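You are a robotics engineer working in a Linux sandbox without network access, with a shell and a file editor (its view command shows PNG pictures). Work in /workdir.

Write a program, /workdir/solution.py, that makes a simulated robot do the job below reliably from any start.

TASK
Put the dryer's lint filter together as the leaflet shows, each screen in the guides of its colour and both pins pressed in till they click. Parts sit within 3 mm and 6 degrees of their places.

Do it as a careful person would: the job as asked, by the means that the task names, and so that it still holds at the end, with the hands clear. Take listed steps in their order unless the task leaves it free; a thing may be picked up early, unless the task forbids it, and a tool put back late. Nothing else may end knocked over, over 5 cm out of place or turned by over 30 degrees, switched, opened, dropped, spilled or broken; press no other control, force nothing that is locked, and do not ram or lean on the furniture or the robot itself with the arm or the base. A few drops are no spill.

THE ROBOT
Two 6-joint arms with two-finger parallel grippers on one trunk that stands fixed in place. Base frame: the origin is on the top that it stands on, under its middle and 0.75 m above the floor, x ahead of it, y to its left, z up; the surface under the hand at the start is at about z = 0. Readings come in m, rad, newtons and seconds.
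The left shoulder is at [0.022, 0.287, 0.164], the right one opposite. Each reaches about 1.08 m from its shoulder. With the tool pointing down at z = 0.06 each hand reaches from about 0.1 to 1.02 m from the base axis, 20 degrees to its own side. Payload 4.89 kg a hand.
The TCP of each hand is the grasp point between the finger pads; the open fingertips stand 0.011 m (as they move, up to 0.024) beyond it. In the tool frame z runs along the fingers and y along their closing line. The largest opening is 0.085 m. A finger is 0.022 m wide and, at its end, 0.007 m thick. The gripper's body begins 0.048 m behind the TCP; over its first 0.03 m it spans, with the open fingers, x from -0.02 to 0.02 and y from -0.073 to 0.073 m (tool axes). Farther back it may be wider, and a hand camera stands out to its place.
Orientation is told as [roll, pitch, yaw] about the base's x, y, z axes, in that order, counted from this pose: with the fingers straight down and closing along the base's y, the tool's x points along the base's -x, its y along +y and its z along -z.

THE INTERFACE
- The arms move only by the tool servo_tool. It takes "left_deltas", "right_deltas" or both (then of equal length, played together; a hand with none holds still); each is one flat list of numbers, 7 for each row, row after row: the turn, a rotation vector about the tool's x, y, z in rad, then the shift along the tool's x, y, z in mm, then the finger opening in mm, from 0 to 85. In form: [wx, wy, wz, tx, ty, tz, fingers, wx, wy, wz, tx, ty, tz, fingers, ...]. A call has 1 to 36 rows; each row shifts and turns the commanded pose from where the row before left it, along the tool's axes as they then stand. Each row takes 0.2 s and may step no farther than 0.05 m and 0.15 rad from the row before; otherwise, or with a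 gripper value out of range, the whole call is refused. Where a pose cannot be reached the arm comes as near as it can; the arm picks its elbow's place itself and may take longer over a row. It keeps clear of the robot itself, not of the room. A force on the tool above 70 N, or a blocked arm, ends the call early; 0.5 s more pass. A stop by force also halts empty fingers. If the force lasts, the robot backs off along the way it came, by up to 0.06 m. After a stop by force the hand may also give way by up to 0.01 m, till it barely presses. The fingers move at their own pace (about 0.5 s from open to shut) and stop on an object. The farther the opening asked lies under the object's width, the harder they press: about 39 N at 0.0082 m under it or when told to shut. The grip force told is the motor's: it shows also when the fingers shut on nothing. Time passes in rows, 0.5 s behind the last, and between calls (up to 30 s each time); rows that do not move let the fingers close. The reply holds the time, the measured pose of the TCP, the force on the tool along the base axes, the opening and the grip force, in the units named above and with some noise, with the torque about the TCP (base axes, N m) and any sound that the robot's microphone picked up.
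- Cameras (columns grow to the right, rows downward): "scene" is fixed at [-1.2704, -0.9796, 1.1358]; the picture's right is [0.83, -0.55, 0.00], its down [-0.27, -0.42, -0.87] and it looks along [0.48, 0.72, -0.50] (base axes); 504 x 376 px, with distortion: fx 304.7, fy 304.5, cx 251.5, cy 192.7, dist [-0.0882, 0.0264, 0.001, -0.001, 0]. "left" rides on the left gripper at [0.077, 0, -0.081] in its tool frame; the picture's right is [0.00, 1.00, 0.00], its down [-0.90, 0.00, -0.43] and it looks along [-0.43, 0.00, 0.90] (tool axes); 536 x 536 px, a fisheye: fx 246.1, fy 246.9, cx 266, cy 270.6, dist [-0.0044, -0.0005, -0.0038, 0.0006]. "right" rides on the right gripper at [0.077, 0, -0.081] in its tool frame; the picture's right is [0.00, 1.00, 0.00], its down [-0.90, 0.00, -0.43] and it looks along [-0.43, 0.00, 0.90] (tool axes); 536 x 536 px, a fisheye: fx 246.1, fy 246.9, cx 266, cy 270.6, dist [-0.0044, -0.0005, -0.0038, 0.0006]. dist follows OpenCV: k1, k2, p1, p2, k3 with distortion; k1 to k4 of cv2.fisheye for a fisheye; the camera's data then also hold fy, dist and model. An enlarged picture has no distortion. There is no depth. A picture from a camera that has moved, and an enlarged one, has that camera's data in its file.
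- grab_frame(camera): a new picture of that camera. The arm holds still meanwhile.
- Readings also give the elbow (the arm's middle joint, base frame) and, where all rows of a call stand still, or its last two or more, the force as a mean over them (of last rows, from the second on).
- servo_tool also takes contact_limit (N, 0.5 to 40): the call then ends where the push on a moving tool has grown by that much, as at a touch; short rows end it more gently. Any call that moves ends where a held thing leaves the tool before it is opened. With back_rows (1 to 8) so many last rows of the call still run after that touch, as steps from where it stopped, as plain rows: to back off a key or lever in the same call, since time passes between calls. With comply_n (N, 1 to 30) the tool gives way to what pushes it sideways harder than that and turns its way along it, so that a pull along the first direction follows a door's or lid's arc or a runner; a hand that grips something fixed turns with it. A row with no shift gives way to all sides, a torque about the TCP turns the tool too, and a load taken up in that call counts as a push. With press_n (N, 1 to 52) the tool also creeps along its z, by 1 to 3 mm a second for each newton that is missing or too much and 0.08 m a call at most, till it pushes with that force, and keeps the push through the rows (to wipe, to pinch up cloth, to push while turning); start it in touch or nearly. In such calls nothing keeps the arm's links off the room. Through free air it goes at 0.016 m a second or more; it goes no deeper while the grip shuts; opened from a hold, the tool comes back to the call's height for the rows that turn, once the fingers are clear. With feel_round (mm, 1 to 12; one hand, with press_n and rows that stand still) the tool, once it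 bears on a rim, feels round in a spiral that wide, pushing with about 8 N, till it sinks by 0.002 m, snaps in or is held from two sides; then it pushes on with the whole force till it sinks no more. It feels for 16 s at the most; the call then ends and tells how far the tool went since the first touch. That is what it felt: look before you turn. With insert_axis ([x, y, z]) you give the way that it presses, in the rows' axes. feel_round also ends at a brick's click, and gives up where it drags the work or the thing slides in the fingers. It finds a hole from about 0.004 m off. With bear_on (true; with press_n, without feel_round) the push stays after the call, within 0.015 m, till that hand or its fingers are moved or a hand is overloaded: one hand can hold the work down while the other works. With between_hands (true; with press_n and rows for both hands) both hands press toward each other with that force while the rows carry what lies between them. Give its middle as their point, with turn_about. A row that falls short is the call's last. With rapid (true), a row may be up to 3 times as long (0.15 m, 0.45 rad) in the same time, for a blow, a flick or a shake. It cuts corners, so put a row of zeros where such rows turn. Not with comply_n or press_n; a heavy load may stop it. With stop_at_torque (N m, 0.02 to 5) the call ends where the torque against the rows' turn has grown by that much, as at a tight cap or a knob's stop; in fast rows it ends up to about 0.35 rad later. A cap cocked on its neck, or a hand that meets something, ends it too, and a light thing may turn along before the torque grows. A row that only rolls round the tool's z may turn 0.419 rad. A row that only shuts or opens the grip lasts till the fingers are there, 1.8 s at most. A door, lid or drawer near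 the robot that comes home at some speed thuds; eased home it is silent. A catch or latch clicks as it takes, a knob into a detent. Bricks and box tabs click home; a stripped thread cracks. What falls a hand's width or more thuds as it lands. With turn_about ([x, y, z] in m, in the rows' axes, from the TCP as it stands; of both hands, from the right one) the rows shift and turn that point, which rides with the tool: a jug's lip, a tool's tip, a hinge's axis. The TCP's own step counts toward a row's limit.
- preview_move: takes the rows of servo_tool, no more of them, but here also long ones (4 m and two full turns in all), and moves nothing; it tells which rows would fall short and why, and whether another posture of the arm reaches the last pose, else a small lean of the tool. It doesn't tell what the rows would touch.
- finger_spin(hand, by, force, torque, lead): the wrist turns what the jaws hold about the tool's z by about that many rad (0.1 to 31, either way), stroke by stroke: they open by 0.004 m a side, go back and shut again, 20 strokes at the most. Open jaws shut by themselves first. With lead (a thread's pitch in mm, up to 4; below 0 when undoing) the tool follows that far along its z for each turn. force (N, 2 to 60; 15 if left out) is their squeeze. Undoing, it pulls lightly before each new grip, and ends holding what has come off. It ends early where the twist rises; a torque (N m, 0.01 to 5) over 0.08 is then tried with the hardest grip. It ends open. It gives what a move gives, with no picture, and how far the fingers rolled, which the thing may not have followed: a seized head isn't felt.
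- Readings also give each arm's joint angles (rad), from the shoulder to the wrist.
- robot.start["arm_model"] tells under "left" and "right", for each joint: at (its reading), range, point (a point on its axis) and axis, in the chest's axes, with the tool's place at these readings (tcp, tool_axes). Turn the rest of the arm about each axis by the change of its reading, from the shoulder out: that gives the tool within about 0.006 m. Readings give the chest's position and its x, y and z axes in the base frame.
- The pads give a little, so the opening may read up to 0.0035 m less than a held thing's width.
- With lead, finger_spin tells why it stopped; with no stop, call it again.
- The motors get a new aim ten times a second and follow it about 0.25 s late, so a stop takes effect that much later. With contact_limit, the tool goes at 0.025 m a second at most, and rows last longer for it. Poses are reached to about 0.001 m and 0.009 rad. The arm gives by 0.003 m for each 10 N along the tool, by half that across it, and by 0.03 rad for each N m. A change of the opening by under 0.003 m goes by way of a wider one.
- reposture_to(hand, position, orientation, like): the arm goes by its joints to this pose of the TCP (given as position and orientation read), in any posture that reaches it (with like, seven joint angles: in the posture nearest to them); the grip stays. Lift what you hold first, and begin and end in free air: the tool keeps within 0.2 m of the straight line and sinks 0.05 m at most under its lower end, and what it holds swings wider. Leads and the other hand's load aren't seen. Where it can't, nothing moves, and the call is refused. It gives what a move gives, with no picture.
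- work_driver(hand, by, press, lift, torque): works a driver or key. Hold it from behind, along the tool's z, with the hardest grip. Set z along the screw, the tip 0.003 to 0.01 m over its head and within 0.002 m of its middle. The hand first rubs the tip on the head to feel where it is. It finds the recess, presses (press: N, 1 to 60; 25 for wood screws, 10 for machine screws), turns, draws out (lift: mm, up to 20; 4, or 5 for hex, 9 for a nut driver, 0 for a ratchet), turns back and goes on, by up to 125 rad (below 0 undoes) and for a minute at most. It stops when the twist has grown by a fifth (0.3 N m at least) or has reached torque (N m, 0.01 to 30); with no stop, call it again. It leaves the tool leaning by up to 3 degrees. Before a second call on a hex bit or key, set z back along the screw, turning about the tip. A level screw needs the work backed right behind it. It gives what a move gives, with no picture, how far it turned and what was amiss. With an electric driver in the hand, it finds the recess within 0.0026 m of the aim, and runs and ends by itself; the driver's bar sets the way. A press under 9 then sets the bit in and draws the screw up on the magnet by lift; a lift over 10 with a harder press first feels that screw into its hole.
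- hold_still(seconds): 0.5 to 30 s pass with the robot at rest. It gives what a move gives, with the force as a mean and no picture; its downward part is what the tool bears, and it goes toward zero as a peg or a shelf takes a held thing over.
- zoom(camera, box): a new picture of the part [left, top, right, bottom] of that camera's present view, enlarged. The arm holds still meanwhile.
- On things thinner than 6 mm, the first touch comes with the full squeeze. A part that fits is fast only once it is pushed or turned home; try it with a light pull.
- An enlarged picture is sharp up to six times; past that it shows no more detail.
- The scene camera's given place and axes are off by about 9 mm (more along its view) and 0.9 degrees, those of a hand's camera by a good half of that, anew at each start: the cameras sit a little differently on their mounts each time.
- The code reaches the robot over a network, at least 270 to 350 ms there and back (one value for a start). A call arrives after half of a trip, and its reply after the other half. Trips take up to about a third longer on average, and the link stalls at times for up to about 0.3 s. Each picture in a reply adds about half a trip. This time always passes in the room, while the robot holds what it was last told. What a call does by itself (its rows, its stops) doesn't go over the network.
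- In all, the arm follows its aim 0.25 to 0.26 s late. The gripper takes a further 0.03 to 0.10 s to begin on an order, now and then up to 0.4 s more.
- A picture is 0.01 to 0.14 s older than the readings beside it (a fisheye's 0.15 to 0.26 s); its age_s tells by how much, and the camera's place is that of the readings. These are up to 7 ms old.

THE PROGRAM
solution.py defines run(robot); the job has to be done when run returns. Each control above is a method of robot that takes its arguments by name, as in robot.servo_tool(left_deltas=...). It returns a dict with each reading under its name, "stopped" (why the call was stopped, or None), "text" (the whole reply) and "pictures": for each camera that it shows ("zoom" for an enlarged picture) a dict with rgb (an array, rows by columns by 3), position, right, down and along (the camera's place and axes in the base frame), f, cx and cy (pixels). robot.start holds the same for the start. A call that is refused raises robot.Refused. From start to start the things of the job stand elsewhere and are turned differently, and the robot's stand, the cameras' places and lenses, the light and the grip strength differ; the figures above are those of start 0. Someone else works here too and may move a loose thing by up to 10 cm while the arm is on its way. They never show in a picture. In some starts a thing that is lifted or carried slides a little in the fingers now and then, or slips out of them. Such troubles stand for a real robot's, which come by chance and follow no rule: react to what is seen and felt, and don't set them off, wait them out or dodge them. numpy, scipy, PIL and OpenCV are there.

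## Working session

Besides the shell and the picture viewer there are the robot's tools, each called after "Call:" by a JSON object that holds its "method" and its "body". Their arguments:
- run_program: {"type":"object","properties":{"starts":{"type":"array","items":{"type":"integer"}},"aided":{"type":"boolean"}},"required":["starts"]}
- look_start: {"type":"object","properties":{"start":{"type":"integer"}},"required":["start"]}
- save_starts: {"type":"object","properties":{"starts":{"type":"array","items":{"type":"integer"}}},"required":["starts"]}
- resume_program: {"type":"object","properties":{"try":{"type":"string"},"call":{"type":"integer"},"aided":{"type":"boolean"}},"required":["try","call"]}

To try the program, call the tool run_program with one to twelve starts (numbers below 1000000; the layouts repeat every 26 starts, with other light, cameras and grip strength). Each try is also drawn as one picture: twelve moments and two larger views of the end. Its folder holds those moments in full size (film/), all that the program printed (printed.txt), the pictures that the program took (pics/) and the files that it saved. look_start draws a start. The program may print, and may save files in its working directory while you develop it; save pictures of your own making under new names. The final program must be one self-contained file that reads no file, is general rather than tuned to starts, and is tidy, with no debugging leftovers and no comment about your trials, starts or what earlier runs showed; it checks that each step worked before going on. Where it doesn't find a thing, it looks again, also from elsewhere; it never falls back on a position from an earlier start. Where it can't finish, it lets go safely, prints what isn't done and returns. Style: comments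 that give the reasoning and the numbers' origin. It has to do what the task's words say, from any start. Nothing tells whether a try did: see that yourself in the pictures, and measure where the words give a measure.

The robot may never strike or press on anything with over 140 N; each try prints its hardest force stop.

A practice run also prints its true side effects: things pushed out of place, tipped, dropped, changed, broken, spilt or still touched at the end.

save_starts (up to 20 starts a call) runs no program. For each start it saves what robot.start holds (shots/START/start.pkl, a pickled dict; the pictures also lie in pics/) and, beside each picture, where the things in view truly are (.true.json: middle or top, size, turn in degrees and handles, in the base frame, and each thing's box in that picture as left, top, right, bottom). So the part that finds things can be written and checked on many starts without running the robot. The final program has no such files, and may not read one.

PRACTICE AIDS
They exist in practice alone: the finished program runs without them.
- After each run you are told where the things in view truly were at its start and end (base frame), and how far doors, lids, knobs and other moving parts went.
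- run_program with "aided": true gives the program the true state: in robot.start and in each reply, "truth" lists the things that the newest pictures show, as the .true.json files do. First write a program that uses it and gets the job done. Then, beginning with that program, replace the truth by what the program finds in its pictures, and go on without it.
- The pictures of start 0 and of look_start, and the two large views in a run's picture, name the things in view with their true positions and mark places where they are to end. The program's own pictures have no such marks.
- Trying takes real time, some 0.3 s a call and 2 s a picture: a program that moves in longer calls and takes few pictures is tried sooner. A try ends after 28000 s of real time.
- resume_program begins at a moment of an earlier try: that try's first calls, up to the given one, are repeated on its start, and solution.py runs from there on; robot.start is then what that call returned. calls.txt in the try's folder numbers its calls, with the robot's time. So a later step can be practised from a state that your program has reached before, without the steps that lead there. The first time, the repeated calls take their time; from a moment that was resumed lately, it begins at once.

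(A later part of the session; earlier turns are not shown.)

```bash
cd /workdir && cat src/e_scene.py
```

```text
# ---------------------------------------------------------------- knowing where things are

class Scene:
    """What stands where, as the working hand's camera has seen it, and safe travel over it."""

    def __init__(self, robot, arm):
        self.robot, self.arm = robot, arm
        self.mount = np.eye(4)
        self.parts = leaflet()
        self.housing = None
        self.surveys = 0
        # The robot's own place is free of furniture, and so is the floor behind it.
        self.spanned = np.array([foot - back * EX for foot in (arm.base, np.zeros(3)) for back in (0, 0.3)])
        self.fence = None
        self.held, self.in_hand = None, None

    # ---- the model

    def shell(self):
        """The housing as it shows from outside: with the seal and the cover once that is on."""
        return CLOSED if any(part.shape is COVER and part.placed for part in self.parts) else HOUSING

    def things(self, but=None):
        """(shape, pose) of all that is known to stand on the counter, but for one part or the shell."""
        shell = self.shell()
        known = [(part.shape, part.frame) for part in self.parts
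                 if part.frame is not None and part not in (but, self.held)
                 and not (shell is CLOSED and part.placed and part.shape is not PIN)]
        return known + ([] if self.housing is None or but is shell else [(shell, self.housing)])

    def load(self, tool):
        return [(self.held.shape, tool @ self.in_hand)] if self.held else []

    def seat(self, part):
        return self.housing @ part.seat

    def move_housing(self, frame):
        for part in self.parts:
            if part.placed:
                part.frame = frame @ inv(self.housing) @ part.frame
        self.housing = frame

    def clearance(self, points, but=None):
        """The least distance from the points to anything known, the robot's 100 mm trunk included; 40 mm at most."""
        nearest = min(0.04, np.linalg.norm(points[:, :2], axis=1).min() - 0.05)
        for shape, frame in self.things(but):
            local = (points - frame[:3, 3]) @ frame[:3, :3]
            near = np.all(np.abs(local) < shape.extent + nearest, axis=1)
            if near.any():
                nearest = min(nearest, shape.distance(local[near]).min())
        return nearest

    def trespass(self, points):
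        """How far points stand out of the patch that the parts and the robot span, where all is known."""
        return np.max(points[:, :2] @ self.fence[:, :2].T + self.fence[:, 2])

    # ---- travel

    def lift(self, tool):
        """The pose raised till hand and load pass 18 mm over everything; screens stand 70 mm high."""
        points = [carry(tool, gripper(0.0).corners), carry(tool, gripper(MAX_OPENING).corners), carry(tool, BULK)]
        points += [carry(frame, shape.corners) for shape, frame in self.load(tool)]
        top = max([0.07] + [carry(frame, shape.corners)[:, 2].max() for shape, frame in self.things()])
        return shifted(tool, EZ * max(0, top + 0.018 - np.vstack(points)[:, 2].min()))

    def route(self, goal):
        return self.arm.route(goal, self.lift, self.in_hand[:3, 3] if self.held else np.zeros(3))

    def travel(self, *goals):
        """Go to the first of the goals that can be reached."""
        for goal in goals:
            route = self.route(goal)
            if self.arm.reaches(route):
                stopped = self.arm.move(route, rest=2)
                if stopped or apart(self.arm.tool, goal) > 0.01:
                    raise Trouble(f"the hand didn't arrive ({stopped})")
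                return
        raise Trouble("the hand can't get there")

    def upright(self, x, y=0.0, z=0.0, across=True):
        """The two upright poses of the hand at a place of the housing, the one that is less of a turn first.

        The camera stands out across the housing, or else along it.
        """
        tools = [self.housing @ pose([x, y, z], turn(EZ * (yaw + across * np.pi / 2)) @ DOWN) for yaw in (0, np.pi)]
        return sorted(tools, key=lambda tool: np.linalg.norm(gap(self.arm.tool, tool)[3:]))

    # ---- pictures

    def _view(self, picture):
        view = View(picture, self.mount, self.arm.opening)
        self.arm.tool = view.tool
        dbg_view(view)  # DBG
        return view

    def overview(self):
        return self._view(self.robot.grab_frame(camera=self.arm.side)["pictures"][self.arm.side])

    def close_up(self, points, margin=0.012):
        """An enlarged picture that holds the points, with margin (m) round them."""
        lens = View(self.robot.start["pictures"][self.arm.side], np.eye(4))
        local = carry(inv(self.arm.tool @ CAMERA @ self.mount), points)
        depth = np.maximum(local[:, 2:], 0.02)
        plane = np.clip(np.vstack([(local[:, :2] + side) / depth for side in (-margin, margin)]), -1.6, 1.6)
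        middle, half = (plane.min(0) + plane.max(0)) / 2, np.ptp(plane, axis=0).max() / 2
        # The enlarged picture spans the box's corners, which the fisheye draws in more than its sides.
        low, high, far = middle - half, middle + half, np.abs(middle) + half
        sides = [[low[0], far[1], 1], [far[0], low[1], 1], [high[0], far[1], 1], [far[0], high[1], 1]]
        pixels = lens.project(carry(lens.camera, np.array(sides)))[range(4), [0, 1, 0, 1]]
        first = np.clip(pixels[:2], 0, len(lens.rgb) - 41)
        box = [*first, *np.clip(pixels[2:], first + 40, len(lens.rgb) - 1)]
        return self._view(self.robot.zoom(camera=self.arm.side, box=[float(x) for x in box])["pictures"]["zoom"])

    # ---- finding

    def stations(self, round_number):
        """Places to look from, 0.3 m up in the middle of the reach, round the housing if it is known."""
        middle = self.robot.start[f"{self.arm.side}_position"][1] if self.housing is None else self.housing[1, 3]
        pattern = [[(0.34, 0.0, 0.0), (0.36, -0.15, 0.0), (0.27, 0.19, 0.0)],
                   [(0.36, 0.17, 0.6), (0.22, 0.0, -0.6), (0.32, -0.17, -0.6)],
                   [(0.28, -0.2, 0.6), (0.4, 0.0, 0.0), (0.22, 0.2, -0.6)]][round_number % 3]
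        return [pose([x, middle + y, 0.3], turn(EZ * yaw) @ DOWN) for x, y, yaw in pattern]

    def look_round(self, round_number):
        for station in self.stations(round_number):
            if self.arm.reaches(self.route(station)):
                self.travel(station)
                yield self.overview()

    def headed(self, view, frame):
        """The housing's pose turned so that its orange guides are at -x; as before if they don't show."""
        tops = np.array([[x + side, y, 52] for x in (-60, 60) for side in (-4.6, 4.6) for y in (-37, 37)]) * MM
        pixels = view.project(carry(frame, tops))[None]
        tint = (view.sample(view.layer("purple"), pixels) - view.sample(view.layer("orange"), pixels))[0]
        vote = tint @ np.sign(tops[:, 0]) + (0 if self.housing is None else 0.5 * frame[:3, 0] @ self.housing[:3, 0])
        if abs(vote) < 0.2:
            raise Trouble("the colours of the guides don't show")
        return frame if vote > 0 else frame @ pose(rotation=turn(EZ * np.pi))

    def find_housing(self):
        """Search for the housing from above. The first time it also serves to calibrate the camera."""
        shape = self.shell()
        for round_number in range(2):
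            for view in self.look_round(round_number):
                others = self.load(view.tool)
                fits = [refine([view], shape, guess, LEVEL, (6, 4, 3, 2), others)
                        for guess in sweep(view, shape, 0, 0.075 if shape is CLOSED else 0.052, view.eye, 0.3)]
                frame = max(fits, key=lambda fit: fit[1])[0]
                view = self.close_up(carry(frame, shape.corners))
                frame, agree = track(view, shape, frame, NEARLY_LEVEL, others)
                dbg("find_housing", frame, agree)  # DBG
                if agree > 0.65:
                    frame = self.headed(view, at_height(levelled(frame), 0))
                    if self.housing is not None:
                        return self.move_housing(frame)
                    if self.calibrate(frame):
                        return None
        raise Trouble("the housing wasn't found")

    def calibrate(self, frame):
        """Fit the camera's mount to the pads and to the housing, seen from near by with the hand turned.

        False if the housing was moved away meanwhile.
        """
        pads, housings = [], []
        for yaw in (-0.8, 0.8):
            self.travel(*(pose(frame[:3, 3] + [x, 0, 0.15], turn(EZ * yaw) @ DOWN) for x in (0.02, 0.08)))
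            view = self.close_up(carry(frame, HOUSING.corners))
            frame, agree = track(view, HOUSING, frame, NEARLY_LEVEL, [])
            if agree < 0.65:
                return False
            frame = at_height(levelled(frame), 0)
            housings.append((view, frame))
            pads.append(self.pad_view())
        fit_mount(self.mount, pads, housings)
        self.housing = track(view, HOUSING, frame, LEVEL, [])[0]
        dbg("mount", self.mount, [track(view, HOUSING, frame, LEVEL, []) for view, frame in housings])  # DBG
        return True

    def pad_view(self):
        return View(self.close_up(carry(self.arm.tool, PADS.edges[:, :3]), 0.011).picture, self.mount)

    def follow_housing(self, view):
        """Update the housing's pose from a close view. False if it isn't there any more."""
        shape = self.shell()
        found, agree = track(view, shape, self.housing, LEVEL, self.things(shape) + self.load(view.tool))
        dbg("follow", gap(self.housing, found)[[0, 1, 5]] * 1e3, agree)  # DBG
        if agree > 0.65:
            self.move_housing(found)
        return agree > 0.65

    def candidates(self, part, views, centre, radius):
        """Where a part may be, the likeliest first, with the merit of each fit."""
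        shape, others = part.shape, self.things(part)
        if shape.colour in COLOURS:
            groups = [settle(views, shape, cloud) for cloud in coloured_places(views, shape.colour, centre, radius)]
        else:
            # Seal and cover lie on their board, or else on the counter or on the housing.
            top, levels = (0.003, (0.023, 0.003, 0.06)) if shape is SEAL else (0.029, (BOARD, 0.055))
            view = views[self.surveys % len(views)]
            groups = [[guess] for z in levels[:1 if part.frame is None and self.surveys < 2 else None]
                      for guess in sweep(view, shape, z, top, centre, radius)]
        fits = sorted((best_fit(views, shape, group, others) for group in groups), key=lambda fit: -fit[1])
        # Real parts score 0.7 and more; toys, guides and the leaflet's drawings less than 0.4.
        return [(frame, merit) for frame, merit in fits if merit > 0.45 and not self.taken(part, frame)]

    def taken(self, part, frame):
        """Whether a fit has only caught something already known that looks alike: a twin, or an oblong."""
        oblongs = (HOUSING, SEAL, COVER)
        for shape, other in self.things(part):
            if shape is part.shape and apart(frame, other) < 0.018:
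                return True
            if shape in oblongs and part.shape is COVER and apart(frame, other) < 0.06 and frame[2, 3] < 0.035:
                return True
        return False

    def survey(self):
        """Look over the whole counter from new places and find the loose parts."""
        views = list(self.look_round(self.surveys))
        self.surveys += 1
        if len(views) < 2:
            raise Trouble("no place to look from")
        loose = [part for part in self.parts if not part.placed]
        for part in loose:
            part.frame = None
        for shape, alike in itertools.groupby(loose, key=lambda part: part.shape):
            alike = list(alike)
            found = self.candidates(alike[0], views, self.housing[:3, 3], 0.48)
            for part, frame in zip(alike, distinct([frame for frame, _ in found], 0.018, len(alike))):
                part.frame = rested(shape, frame)
            dbg("survey", alike[0].name, [(frame, merit) for frame, merit in found])  # DBG
        self.spanned = np.vstack([self.spanned, *(carry(frame, shape.corners) for shape, frame in self.things())])
        self.fence = ConvexHull(self.spanned[:, :2]).equations

    def begin(self):
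        self.travel(*self.stations(0))
        self.mount[:] = rough_mount(self.pad_view())
        self.find_housing()


def levelled(frame):
    """The frame with its most upright axis set plumb."""
    axis = np.abs(frame[2, :3]).argmax()
    up = frame[:3, axis] * np.sign(frame[2, axis])
    return nudged(frame, np.r_[0, 0, 0, unit(np.cross(up, EZ)) * np.arccos(min(1, up[2]))])


def rested(shape, frame):
    """A fitted pose, levelled if its tilt is mere noise. A pin on its 8 mm tip can't lean at all."""
    tilt = np.linalg.norm(gap(frame, levelled(frame))[3:])
    if tilt < np.radians(30 if shape is PIN and abs(frame[2, 2]) > 0.8 else 2.5):
        frame = levelled(frame)
    if shape is PIN and abs(frame[2, 2]) < 0.8:
        across = unit(np.cross(frame[:3, 2], EZ))
        frame = pose(frame[:3, 3], np.c_[np.cross(across, frame[:3, 2]), across, frame[:3, 2]])
    return frame
```

```bash
cd /workdir && cat src/f_job.py src/z_debug.py
```

```text
# ---------------------------------------------------------------- the job

class Job:
    """Fits the parts one after the other with one hand, and checks each."""

    def __init__(self, robot):
        self.arm = Arm(robot, "right")
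        self.scene = Scene(robot, self.arm)
        self.failed = []

    # ---- choosing how to hold

    def hand_cost(self, tool, openings, part):
        """How awkward a pose of the hand is; infinite if it is out of reach or touches anything but part."""
        lean = np.arccos(np.clip(-tool[2, 2], -1, 1))
        solved = self.arm.solve(tool) if lean < np.radians(68) else None
        if solved is None:
            return np.inf
        joints, wrist = solved
        fingers = carry(tool, np.vstack([gripper(opening).edges[:, :3] for opening in openings]))
        bulk = np.vstack([carry(tool, BULK), (wrist[:, None] + JOINT).reshape(-1, 3)])
        tight = self.scene.clearance(fingers, part)
        roomy = min(self.scene.clearance(bulk, part), bulk[:, 2].min() - BOARD)
        if tight < 0.4 * MM or fingers[:, 2].min() < -0.5 * MM or roomy < 5 * MM:
            return np.inf
        # An upright hand, 60 mm round, must fit over any part; further out may stand furniture.
        outside = max(0, self.scene.trespass(bulk) - 0.06)
        return (1.5 * lean + max(0, 1 - tight / 0.008) + 2 * max(0, 1 - roomy / 0.035) + outside / 0.025
                + 2 * max(0, abs(joints[6]) - 2.5))

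    def placings(self, part, in_hand, opening):
        """Ways to seat a part held so: (cost, spin, height over the seat at which to let go), best first."""
        ways = []
        for spin in part.spins:
            drops = np.arange(0, part.fall + 1e-6, 2 * MM)
            tools = [self.scene.seat(part) @ spin @ part.over(drop) @ inv(in_hand) for drop in drops]
            if self.arm.solve(tools[0]) is not None and self.arm.solve(shifted(tools[0], EZ * 0.09)) is not None:
                for drop, tool in zip(drops, tools):
                    cost = self.hand_cost(tool, [opening], part)
                    if cost < np.inf:
                        ways.append((cost + drop / 0.01, spin, drop))
                        break
        return sorted(ways, key=lambda way: way[0])

    def plan(self, part):
        """The best grasp with which the part can be both taken and seated, and the hand's pose on the part."""
        ways = []
        for grasp in part.grasps:
            picks = []
            for twin in part.twins:
                tool = part.frame @ twin @ grasp.tool
                tried = sum(apart(tool, old) < 0.015 and np.linalg.norm(gap(tool, old)[3:]) < 0.5
                            for old in self.failed)
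                swing = np.linalg.norm(gap(self.arm.tool, tool)[3:])
                cost = self.hand_cost(tool, [grasp.wide, grasp.width], part) + 2 * tried + 0.15 * swing
                if cost < np.inf:
                    picks.append((cost, twin @ grasp.tool))
            for placing in self.placings(part, inv(grasp.tool), grasp.loose)[:1] if picks else []:
                ways += [(grasp.cost + cost + placing[0], grasp, hold) for cost, hold in picks]
        for cost, grasp, hold in sorted(ways, key=lambda way: way[0])[:25]:
            if self.arm.reaches(self.scene.route(part.frame @ hold)):
                dbg("plan", cost, grasp.width, part.frame @ hold, len(ways))  # DBG
                return grasp, hold
        raise Trouble(f"no way to take the {part.name}")

    # ---- taking

    def inspect(self, part):
        """Hover over the part and measure it in two close views. Gives the grasp and the hand's pose for it."""
        scene = self.scene
        for _ in range(3):
            hover = scene.lift(part.frame @ self.plan(part)[1])
            # 80 mm to the side gives depth; the wide open fingers hide nothing there.
            aside = [shifted(hover, side * unit(hover[:3, 1] * [1, 1, 0]) + 0.02 * EZ) for side in (-0.08, 0.08)]
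            views = []
            for goals in (sorted(aside, key=lambda tool: scene.trespass(carry(tool, BULK))), [hover]):
                scene.travel(*goals)
                views.append(scene.close_up(carry(part.frame, part.shape.corners), 0.02))
            guesses = [part.frame]
            if part.shape.colour in COLOURS:
                guesses += settle(views, part.shape, carry(part.frame, 0.3 * part.shape.corners))
            frame, merit = best_fit(views, part.shape, guesses, scene.things(part))
            # The last view alone must agree too, or the part was moved between the two.
            fresh = frame is not None and refine(views[1:], part.shape, frame, LOOSE, [0.8], scene.things(part))[1]
            dbg("inspect", part.name, frame, merit, fresh)  # DBG
            if min(merit, fresh) < 0.45 or scene.taken(part, frame):
                part.frame = None
                raise Trouble(f"the {part.name} isn't where it was")
            part.frame = rested(part.shape, frame)
            grasp, hold = self.plan(part)
            step = gap(hover, scene.lift(part.frame @ hold))
            if np.linalg.norm(step[:3]) < 0.02 and np.linalg.norm(step[3:]) < 0.3:
                break
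        return grasp, part.frame @ hold

    def take(self, part):
        arm, scene = self.arm, self.scene
        grasp, tool = self.inspect(part)
        # The fingers come down in the plane of their pads, which isn't plumb if the part leans.
        up = unit(EZ - tool[:3, 1] * tool[2, 1])
        above = shifted(tool, up * 0.03)
        arm.asked = grasp.wide
        stopped = arm.move(scene.route(scene.lift(above)), rest=0)
        if stopped or arm.feel([above, shifted(tool, up * 0.01)], 0.005) or arm.feel([tool], 0.002):
            # Closing makes the fingers longer, so they first come off what they have touched.
            arm.shift(up * (tip_reach(grasp.width) - tip_reach(grasp.wide)))
        if apart(arm.tool, tool) > grasp.spare + MM:
            self.failed.append(tool)
            raise Trouble(f"something is in the way at the {part.name}")
        # Slowly up to the part, which may stand on a narrow foot, then with the full squeeze.
        arm.grip(max(0, grasp.width - 9 * MM), 3 * MM)
        dbg("gripped", arm.opening, gap(tool, arm.measured()) * 1e3)  # DBG
        if not self.holds(grasp):
            self.failed.append(tool)
            arm.grip(max(grasp.wide, min(arm.opening + 0.01, MAX_OPENING)))
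            raise Trouble(f"the fingers missed the {part.name}")
        scene.held, scene.in_hand = part, inv(arm.tool) @ tool @ inv(grasp.tool)
        self.grasp, self.origin, self.gripped = grasp, arm.tool, scene.in_hand
        arm.shift(EZ * 0.03, 0.008, rest=0)

    def holds(self, grasp):
        """The pads give by up to 3.5 mm; on nothing they close to within a millimetre of what is asked."""
        return max(grasp.width - 4.5 * MM, self.arm.asked + 0.8 * MM) < self.arm.opening < grasp.width + 3 * MM

    # ---- seating

    def check_hold(self):
        """See how the part sits in the fingers now; its weight may have drawn it down between the pads."""
        scene, part = self.scene, self.scene.held
        if not self.holds(self.grasp):
            raise Trouble(f"the {part.name} slipped out of the fingers")
        view = scene.close_up(carry(self.arm.tool @ scene.in_hand, part.shape.corners))
        level = unit(np.cross(view.tool[:3, 1], EZ))
        pads = pose(carry(view.tool, EZ * 0.015), np.c_[level, np.cross(EZ, level), EZ])
        # A part that was stood up on the way may have slid in what is now a level direction.
        turned = self.origin[2, :3] @ view.tool[2, :3] < 0.9
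        slack = (0.005 if turned else 0.0007, 0.001, 0.005, 0.05 if part.shape is SEAL else 0.01,
                 0.1 if turned else 0.01, 0.01)
        slides = [np.zeros(3), -EZ] + turned * [level, -level]
        fits = [refine([view], part.shape, shifted(view.tool @ self.gripped, slide * 6 * MM), slack,
                       (4, 3, 2, 1.2, 0.8, 0.6), scene.things(), pads) for slide in slides]
        frame, agree = max(fits, key=lambda fit: fit[1] + 0.05 * (fit is fits[0]))
        dbg("hold", gap(self.gripped, inv(view.tool) @ frame) * 1e3, [fit[1] for fit in fits], self.arm.opening, dbg_held(frame, part))  # DBG
        scene.in_hand = inv(view.tool) @ frame
        # Unless it has slid, each fit starts from the grip again, so that their errors don't add up.
        if apart(scene.in_hand, self.gripped) > 2.5 * MM:
            self.gripped = scene.in_hand

    def goal(self, spin, height):
        """The hand's pose with the held part at height over its seat."""
        part = self.scene.held
        return self.scene.seat(part) @ spin @ part.over(height) @ inv(self.scene.in_hand)

    def sees_housing(self):
        return self.scene.follow_housing(self.scene.close_up(carry(self.scene.housing, HOUSING.corners), 0.005))

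    def bring(self, part):
        """Carry the part over its seat, following the housing if it was moved. Gives the spin and the drop."""
        scene = self.scene
        for _ in range(3):
            ways = [way for way in self.placings(part, scene.in_hand, self.grasp.loose)[:6]
                    if self.arm.reaches(scene.route(self.goal(*way[1:])))]
            if not ways:
                break
            _, spin, drop = ways[0]
            hover = scene.lift(self.goal(spin, part.depth))
            lookouts = [hover]
            if part.shape is COVER:
                # The cover hides what is under it, so the last look is from beside the housing.
                lookouts = [hover @ pose(step) for step in (0.12 * EY, -0.12 * EY, -0.09 * EX)]
                lookouts.sort(key=lambda tool: apart(tool, self.origin))
            scene.travel(*lookouts)
            self.check_hold()
            if self.sees_housing():
                if part.shape is COVER:
                    scene.travel(scene.lift(self.goal(spin, part.depth)))
                return spin, drop
            scene.find_housing()
        raise Trouble(f"the {part.name} can't be brought to its place")

    def lower(self, part):
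        """Feel the part down into its seat. Where it meets an edge, try beside it, and then look again."""
        arm = self.arm
        # The parts have 0.7 to 1 mm of play each way, so steps of 0.9 mm miss no opening.
        cross = [(1, 0), (-1, 0), (0, 1), (0, -1)]
        wider = [(1, 1), (-1, 1), (-1, -1), (1, -1), (2, 0), (-2, 0), (3.5, 0), (-3.5, 0)]
        for pattern in ([], cross, cross + wider):
            spin, drop = self.bring(part)
            if arm.feel([self.goal(spin, part.depth + 10 * MM)], 0.005):
                arm.shift(EZ * 6 * MM)
            self.check_hold()
            if part.shape is not COVER and not self.sees_housing():
                continue
            across, mouth = unit(arm.tool[:3, 1] * [1, 1, 0]), part.depth
            for beside in 0.9 * MM * np.array([(0, 0), *pattern]):
                aside = beside[0] * np.cross(EZ, across) + beside[1] * across
                heights = [*(mouth + np.array([6, 3.5, 1.5]) * MM), max(drop, part.depth - 4 * MM), drop]
                way = [shifted(self.goal(spin, height), aside) for height in heights]
                # A stop comes 0.25 s late, so the mouth is passed at 6 mm a second: 1.5 mm or 5 N too far.
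                if not arm.feel(way[:4], 0.0012, 1.5 * TOUCH):
                    arm.feel(way[4:], 0.0025, 1.5 * TOUCH)
                left = arm.tool[2, 3] - way[-1][2, 3] + drop
                dbg("lowered", left * 1e3, drop, beside * 1e3, gap(arm.tool, way[-1]) * 1e3)  # DBG
                if left < part.fall + MM:
                    return
                if not self.holds(self.grasp):
                    break
                mouth = max(part.depth, left)
        raise Trouble(f"the {part.name} doesn't go in")

    def let_go(self):
        part = self.scene.held
        part.frame = self.arm.tool @ self.scene.in_hand
        self.arm.grip(self.grasp.loose, 4 * MM)
        self.scene.held = None
        self.arm.move([shifted(self.arm.tool, EZ * 0.03)], 0.008, rest=0)
        self.rise()

    def rise(self):
        """Straight up to the travelling height, and only there open wide."""
        self.arm.move([self.scene.lift(self.arm.tool)], 0.02, rest=0 if self.arm.asked < MAX_OPENING else 1)
        if self.arm.asked < MAX_OPENING:
            self.arm.grip(MAX_OPENING)

    def press(self, part, force):
        """Push on top of a part with the shut fingertips. True if it then is as high as a seated one."""
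        arm, scene = self.arm, self.scene
        top = part.seat[2, 3] + part.shape.extent[2] + tip_reach(0)
        arm.asked = 0.0
        scene.travel(*map(scene.lift, scene.upright(part.seat[0, 3], z=top + part.depth)))
        if not arm.feel([at_height(arm.tool, top + 6 * MM)], 0.004):
            if not arm.feel([at_height(arm.tool, top - 4 * MM)], 0.0012):
                self.rise()
                return False
        arm.move([arm.tool], rest=10, press_n=force)
        # The arm gives by 0.3 mm for each newton, but its readings follow that.
        high = arm.tool[2, 3] - top
        dbg("pressed", high * 1e3, arm.read("wrist_force"))  # DBG
        self.rise()
        return abs(high) < 2 * MM

    def nudge(self, seal):
        """A seal that hangs on the rim stands out on its low side: push it back from there, so that it drops."""
        arm, scene = self.arm, self.scene
        local = inv(scene.housing) @ seal.frame
        sag = local[:2, 2] * np.sign(local[2, 2]) * SEAL.extent[:2]
        axis = int(np.abs(sag).argmax())
        out = np.eye(3)[axis] * np.sign(sag[axis])
        # The fingers' side, 11 mm from their middle, pushes just over the ledge and beside the pin's boss.
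        end = out * (SEAL.extent[axis] + 10.5 * MM) + np.cross(EZ, out) * 0.03 + EZ * (0.0415 + tip_reach(0))
        run_up = out * (abs(local[axis, 3]) + 8 * MM)
        arm.asked = 0.0
        scene.travel(*map(scene.lift, scene.upright(*(end + run_up), across=axis == 1)))
        if not arm.feel([at_height(arm.tool, end[2])], 0.004):
            arm.feel([shifted(arm.tool, scene.housing[:3, :3] @ -run_up)], 0.002)
        self.rise()

    def seated(self, part):
        """Look whether the part sits in its place, well within the task's 3 mm and 6 degrees."""
        scene = self.scene
        along = part.seat[0, 3]
        # Seen from straight above, an upright plate would show little of its height.
        lookout = 0 if part.shape in (SEAL, COVER) else along - np.copysign(0.02, along)
        for _ in range(2):
            scene.travel(*map(scene.lift, scene.upright(lookout, z=0.15) + scene.upright(lookout, 0, 0.15, False)))
            if part.shape is COVER or self.sees_housing():
                break
            scene.find_housing()
        seat = scene.seat(part)
        view = scene.close_up(carry(seat, part.shape.corners))
        guesses = [pose(EZ * z) for z in np.arange(0, part.depth + 0.003, 0.006)]
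        if part.shape in (SEAL, COVER):
            # They may hang with any one side on the rim, which stands 12 and 6 mm over their seats.
            high = 0.006 if part.shape is SEAL else 0.003
            guesses += [pose(EZ * high, turn(side * high * axis))
                        for side in (-1, 1) for axis in (EX / 0.049, EY / 0.089)]
        slack = (0.002, 0.002, 0.003, 0.03, 0.03, 0.03)
        fits = [refine([view], part.shape, seat @ guess, slack, others=scene.things(part)) for guess in guesses]
        frame, agree = max(fits, key=lambda fit: fit[1] + 0.02 * (fit is fits[0]))
        error = part.error(frame, seat)
        dbg("seated", part.name, error * 1e3, agree, [fit[1] for fit in fits])  # DBG
        part.frame = frame if agree > 0.5 else None
        return agree > 0.5 and np.linalg.norm(error[:3]) < 2.3 * MM and np.linalg.norm(error[3:5]) < np.radians(3)

    def secure(self, part):
        """Check a part that was let go at its place, and help it home if it needs that."""
        if part.shape is PIN:
            clicked = re.search("heard.*(snap|click)", self.arm.heard)
            home = (self.seated(part) and clicked) or self.press(part, 35)
        elif part.shape is SEAL:
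            home = self.seated(part)
            for _ in range(3):
                if not home and part.frame is not None:
                    self.nudge(part)
                    home = self.seated(part)
        else:
            home = self.seated(part) or (part.shape is not COVER and self.press(part, 6))
        dbg_truth(self)  # DBG
        if not home:
            raise Trouble(f"the {part.name} doesn't sit in its place")
        part.frame, part.placed = self.scene.seat(part), True

    # ---- the whole

    def fit(self, part):
        arm, scene = self.arm, self.scene
        if part.frame is None:
            scene.survey()
        if part.frame is None:
            raise Trouble(f"the {part.name} wasn't found")
        self.take(part)
        arm.heard = ""
        self.lower(part)
        if part.shape is PIN:
            # The catch gives at about 10 N.
            arm.move([arm.tool], rest=8, press_n=22, insert_axis=[float(x) for x in -arm.tool[2, :3]])
            dbg("pushed", arm.measured() @ scene.in_hand, arm.read("wrist_force"))  # DBG
        self.let_go()
        self.secure(part)

    def recover(self):
        """After trouble: put back what is still held, and bring the hand up."""
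        scene = self.scene
        if scene.held and self.holds(self.grasp):
            scene.travel(scene.lift(self.origin))
            self.arm.feel([self.origin], 0.003)
            self.let_go()
        elif scene.held:
            scene.held.frame, scene.held = None, None
        self.rise()

    def work(self):
        scene = self.scene
        scene.begin()
        for _ in range(len(scene.parts) + 6):
            part = next((part for part in scene.parts if not part.placed), None)
            if part is None:
                break
            try:
                self.fit(part)
            except Trouble as trouble:
                print(f"{trouble}; looking again")
                self.recover()
        self.arm.shift(EZ * 0.08, 0.03)


def run(robot):
    dbg_start(robot)  # DBG
    Arm(robot, "left").park()
    job = Job(robot)
    job.work()
    missing = [part.name for part in job.scene.parts if not part.placed]
    print(f"not fitted: {', '.join(missing)}" if missing else "the filter is together")


import pickle, time, traceback, builtins
np.set_printoptions(precision=2, suppress=True, linewidth=220)
_D = dict(views=[], t=0, log=None, n=0)
def _f(x):
    if isinstance(x, np.ndarray) and x.shape == (4, 4):
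        return '<%s|%s>' % (' '.join('%.1f' % v for v in x[:3, 3] * 1e3), ' '.join('%.1f' % v for v in Rotation.from_matrix(x[:3, :3]).as_euler('xyz', True)))
    if isinstance(x, np.ndarray): return '[' + ' '.join('%.2f' % v if abs(v) < 10 else '%.0f' % v for v in x.ravel()) + ']'
    if isinstance(x, (list, tuple)): return '(' + ' '.join(_f(v) for v in x) + ')'
    if isinstance(x, (float, np.floating)): return '%.3g' % x
    return str(x)
def dbg(*a):
    _D['log'].write('%5.1f v%d c%d ' % (_D['t'], len(_D['views']) - 1, _D['n']) + ' '.join(_f(x) for x in a) + '\n'); _D['log'].flush()
def print(*a):
    dbg('PRINT', *a)
    if a != _D.get('last'): builtins.print(*a)
    _D['last'] = a
def dbg_start(robot): pass
def dbg_view(view):
    if len(_D['views']) > 6: _D['views'][-6]._layers = {}; _D['views'][-6]._nearest = {}
    view.fits = {}; view.truth = _D.get('truth'); view.call = _D['n']; view.op = _D.get('op'); _D['views'].append(view)
_known = ('time_s', 'left_', 'right_', 'chest', 'right joints', 'left joints', 'stops so', 'hardest')
def dbg_reply(arm):
    r = arm.reply; _D['t'] = r['time_s']; _D['op'] = arm.opening
    extra = [l for l in r['text'].split('\n') if not l.startswith(_known)]
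    if extra or r['stopped']: dbg('  reply', ' / '.join(extra)[:330], arm.measured(), arm.read('wrist_force'), arm.read('moment'))
def dbg_truth(job):
    t = _D.get('truth')
    if not t: return
    h = [x for x in t if x['name'] == 'filter housing']
    if not h: return
    H = pose(np.array(h[0]['centre']) * [1, 1, 0], turn(EZ * np.radians(h[0]['yaw'])))
    dbg('  truth', H, job.scene.housing, *[(x['name'].replace('filter ', '')[:5], carry(inv(H), np.array(x['centre'])) * 1e3, x.get('tilt')) for x in t if x is not h[0] and np.linalg.norm((np.array(x['centre']) - H[:3, 3])[:2]) < .112])
def dbg_held(frame, part):
    t = [x for x in _D.get('truth') or [] if part.name.split()[0] in x['name']]
    if not t: return ''
    c = carry(frame, EZ * .0235 * (part.shape is COVER))
    x = min(t, key=lambda x: np.linalg.norm(np.array(x['centre']) - c))
    return 'T', (np.array(x['centre']) - c) * 1e3, x.get('tilt')
_refine = refine
def refine(views, shape, frame, slack, reaches=(3, 2, 1.2, 0.8, 0.8), others=(), pivot=None):
    out = _refine(views, shape, frame, slack, reaches, others, pivot)
    for v in views:
        if hasattr(v, 'fits') and out[1] >= v.fits.get(shape, (0, -1))[1]: v.fits[shape] = (out[0], out[1], others, frame)
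    return out
class _Robot:
    def __init__(self, r): self.r = r; self.start = r.start; self.Refused = r.Refused
    def __getattr__(self, name):
        def call(**k):
            _D['n'] += 1
            out = getattr(self.r, name)(**k)
            if out.get('truth') and out.get('pictures'): _D['truth'] = out['truth']
            if name == 'preview_move' and 'fall short' in out['text']: dbg('  preview', out['text'][:200].replace('\n', ' '))
            return out
        return call
_run = run
def _name(sh): return {id(HOUSING): 'housing', id(COVER): 'cover', id(CLOSED): 'closed'}.get(id(sh), sh.colour)
def run(robot):
    _D['log'] = open('log.txt', 'w'); t0 = time.time()
    try: _run(_Robot(robot))
    except Exception:
        dbg(traceback.format_exc()); raise
    finally:
        dbg('real', time.time() - t0, 'cpu', time.process_time())
        pickle.dump([dict(picture={**v.picture, 'rgb': cv2.imencode('.png', np.asarray(v.picture['rgb'], 'u1'))[1]}, mount=v.mount, op=v.op, truth=v.truth, call=v.call,
                          fits={_name(s): (f[0], f[1], [(_name(a), b) for a, b in f[2]], f[3]) for s, f in v.fits.items()}) for v in _D['views']], open('views.pkl', 'wb'))
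```

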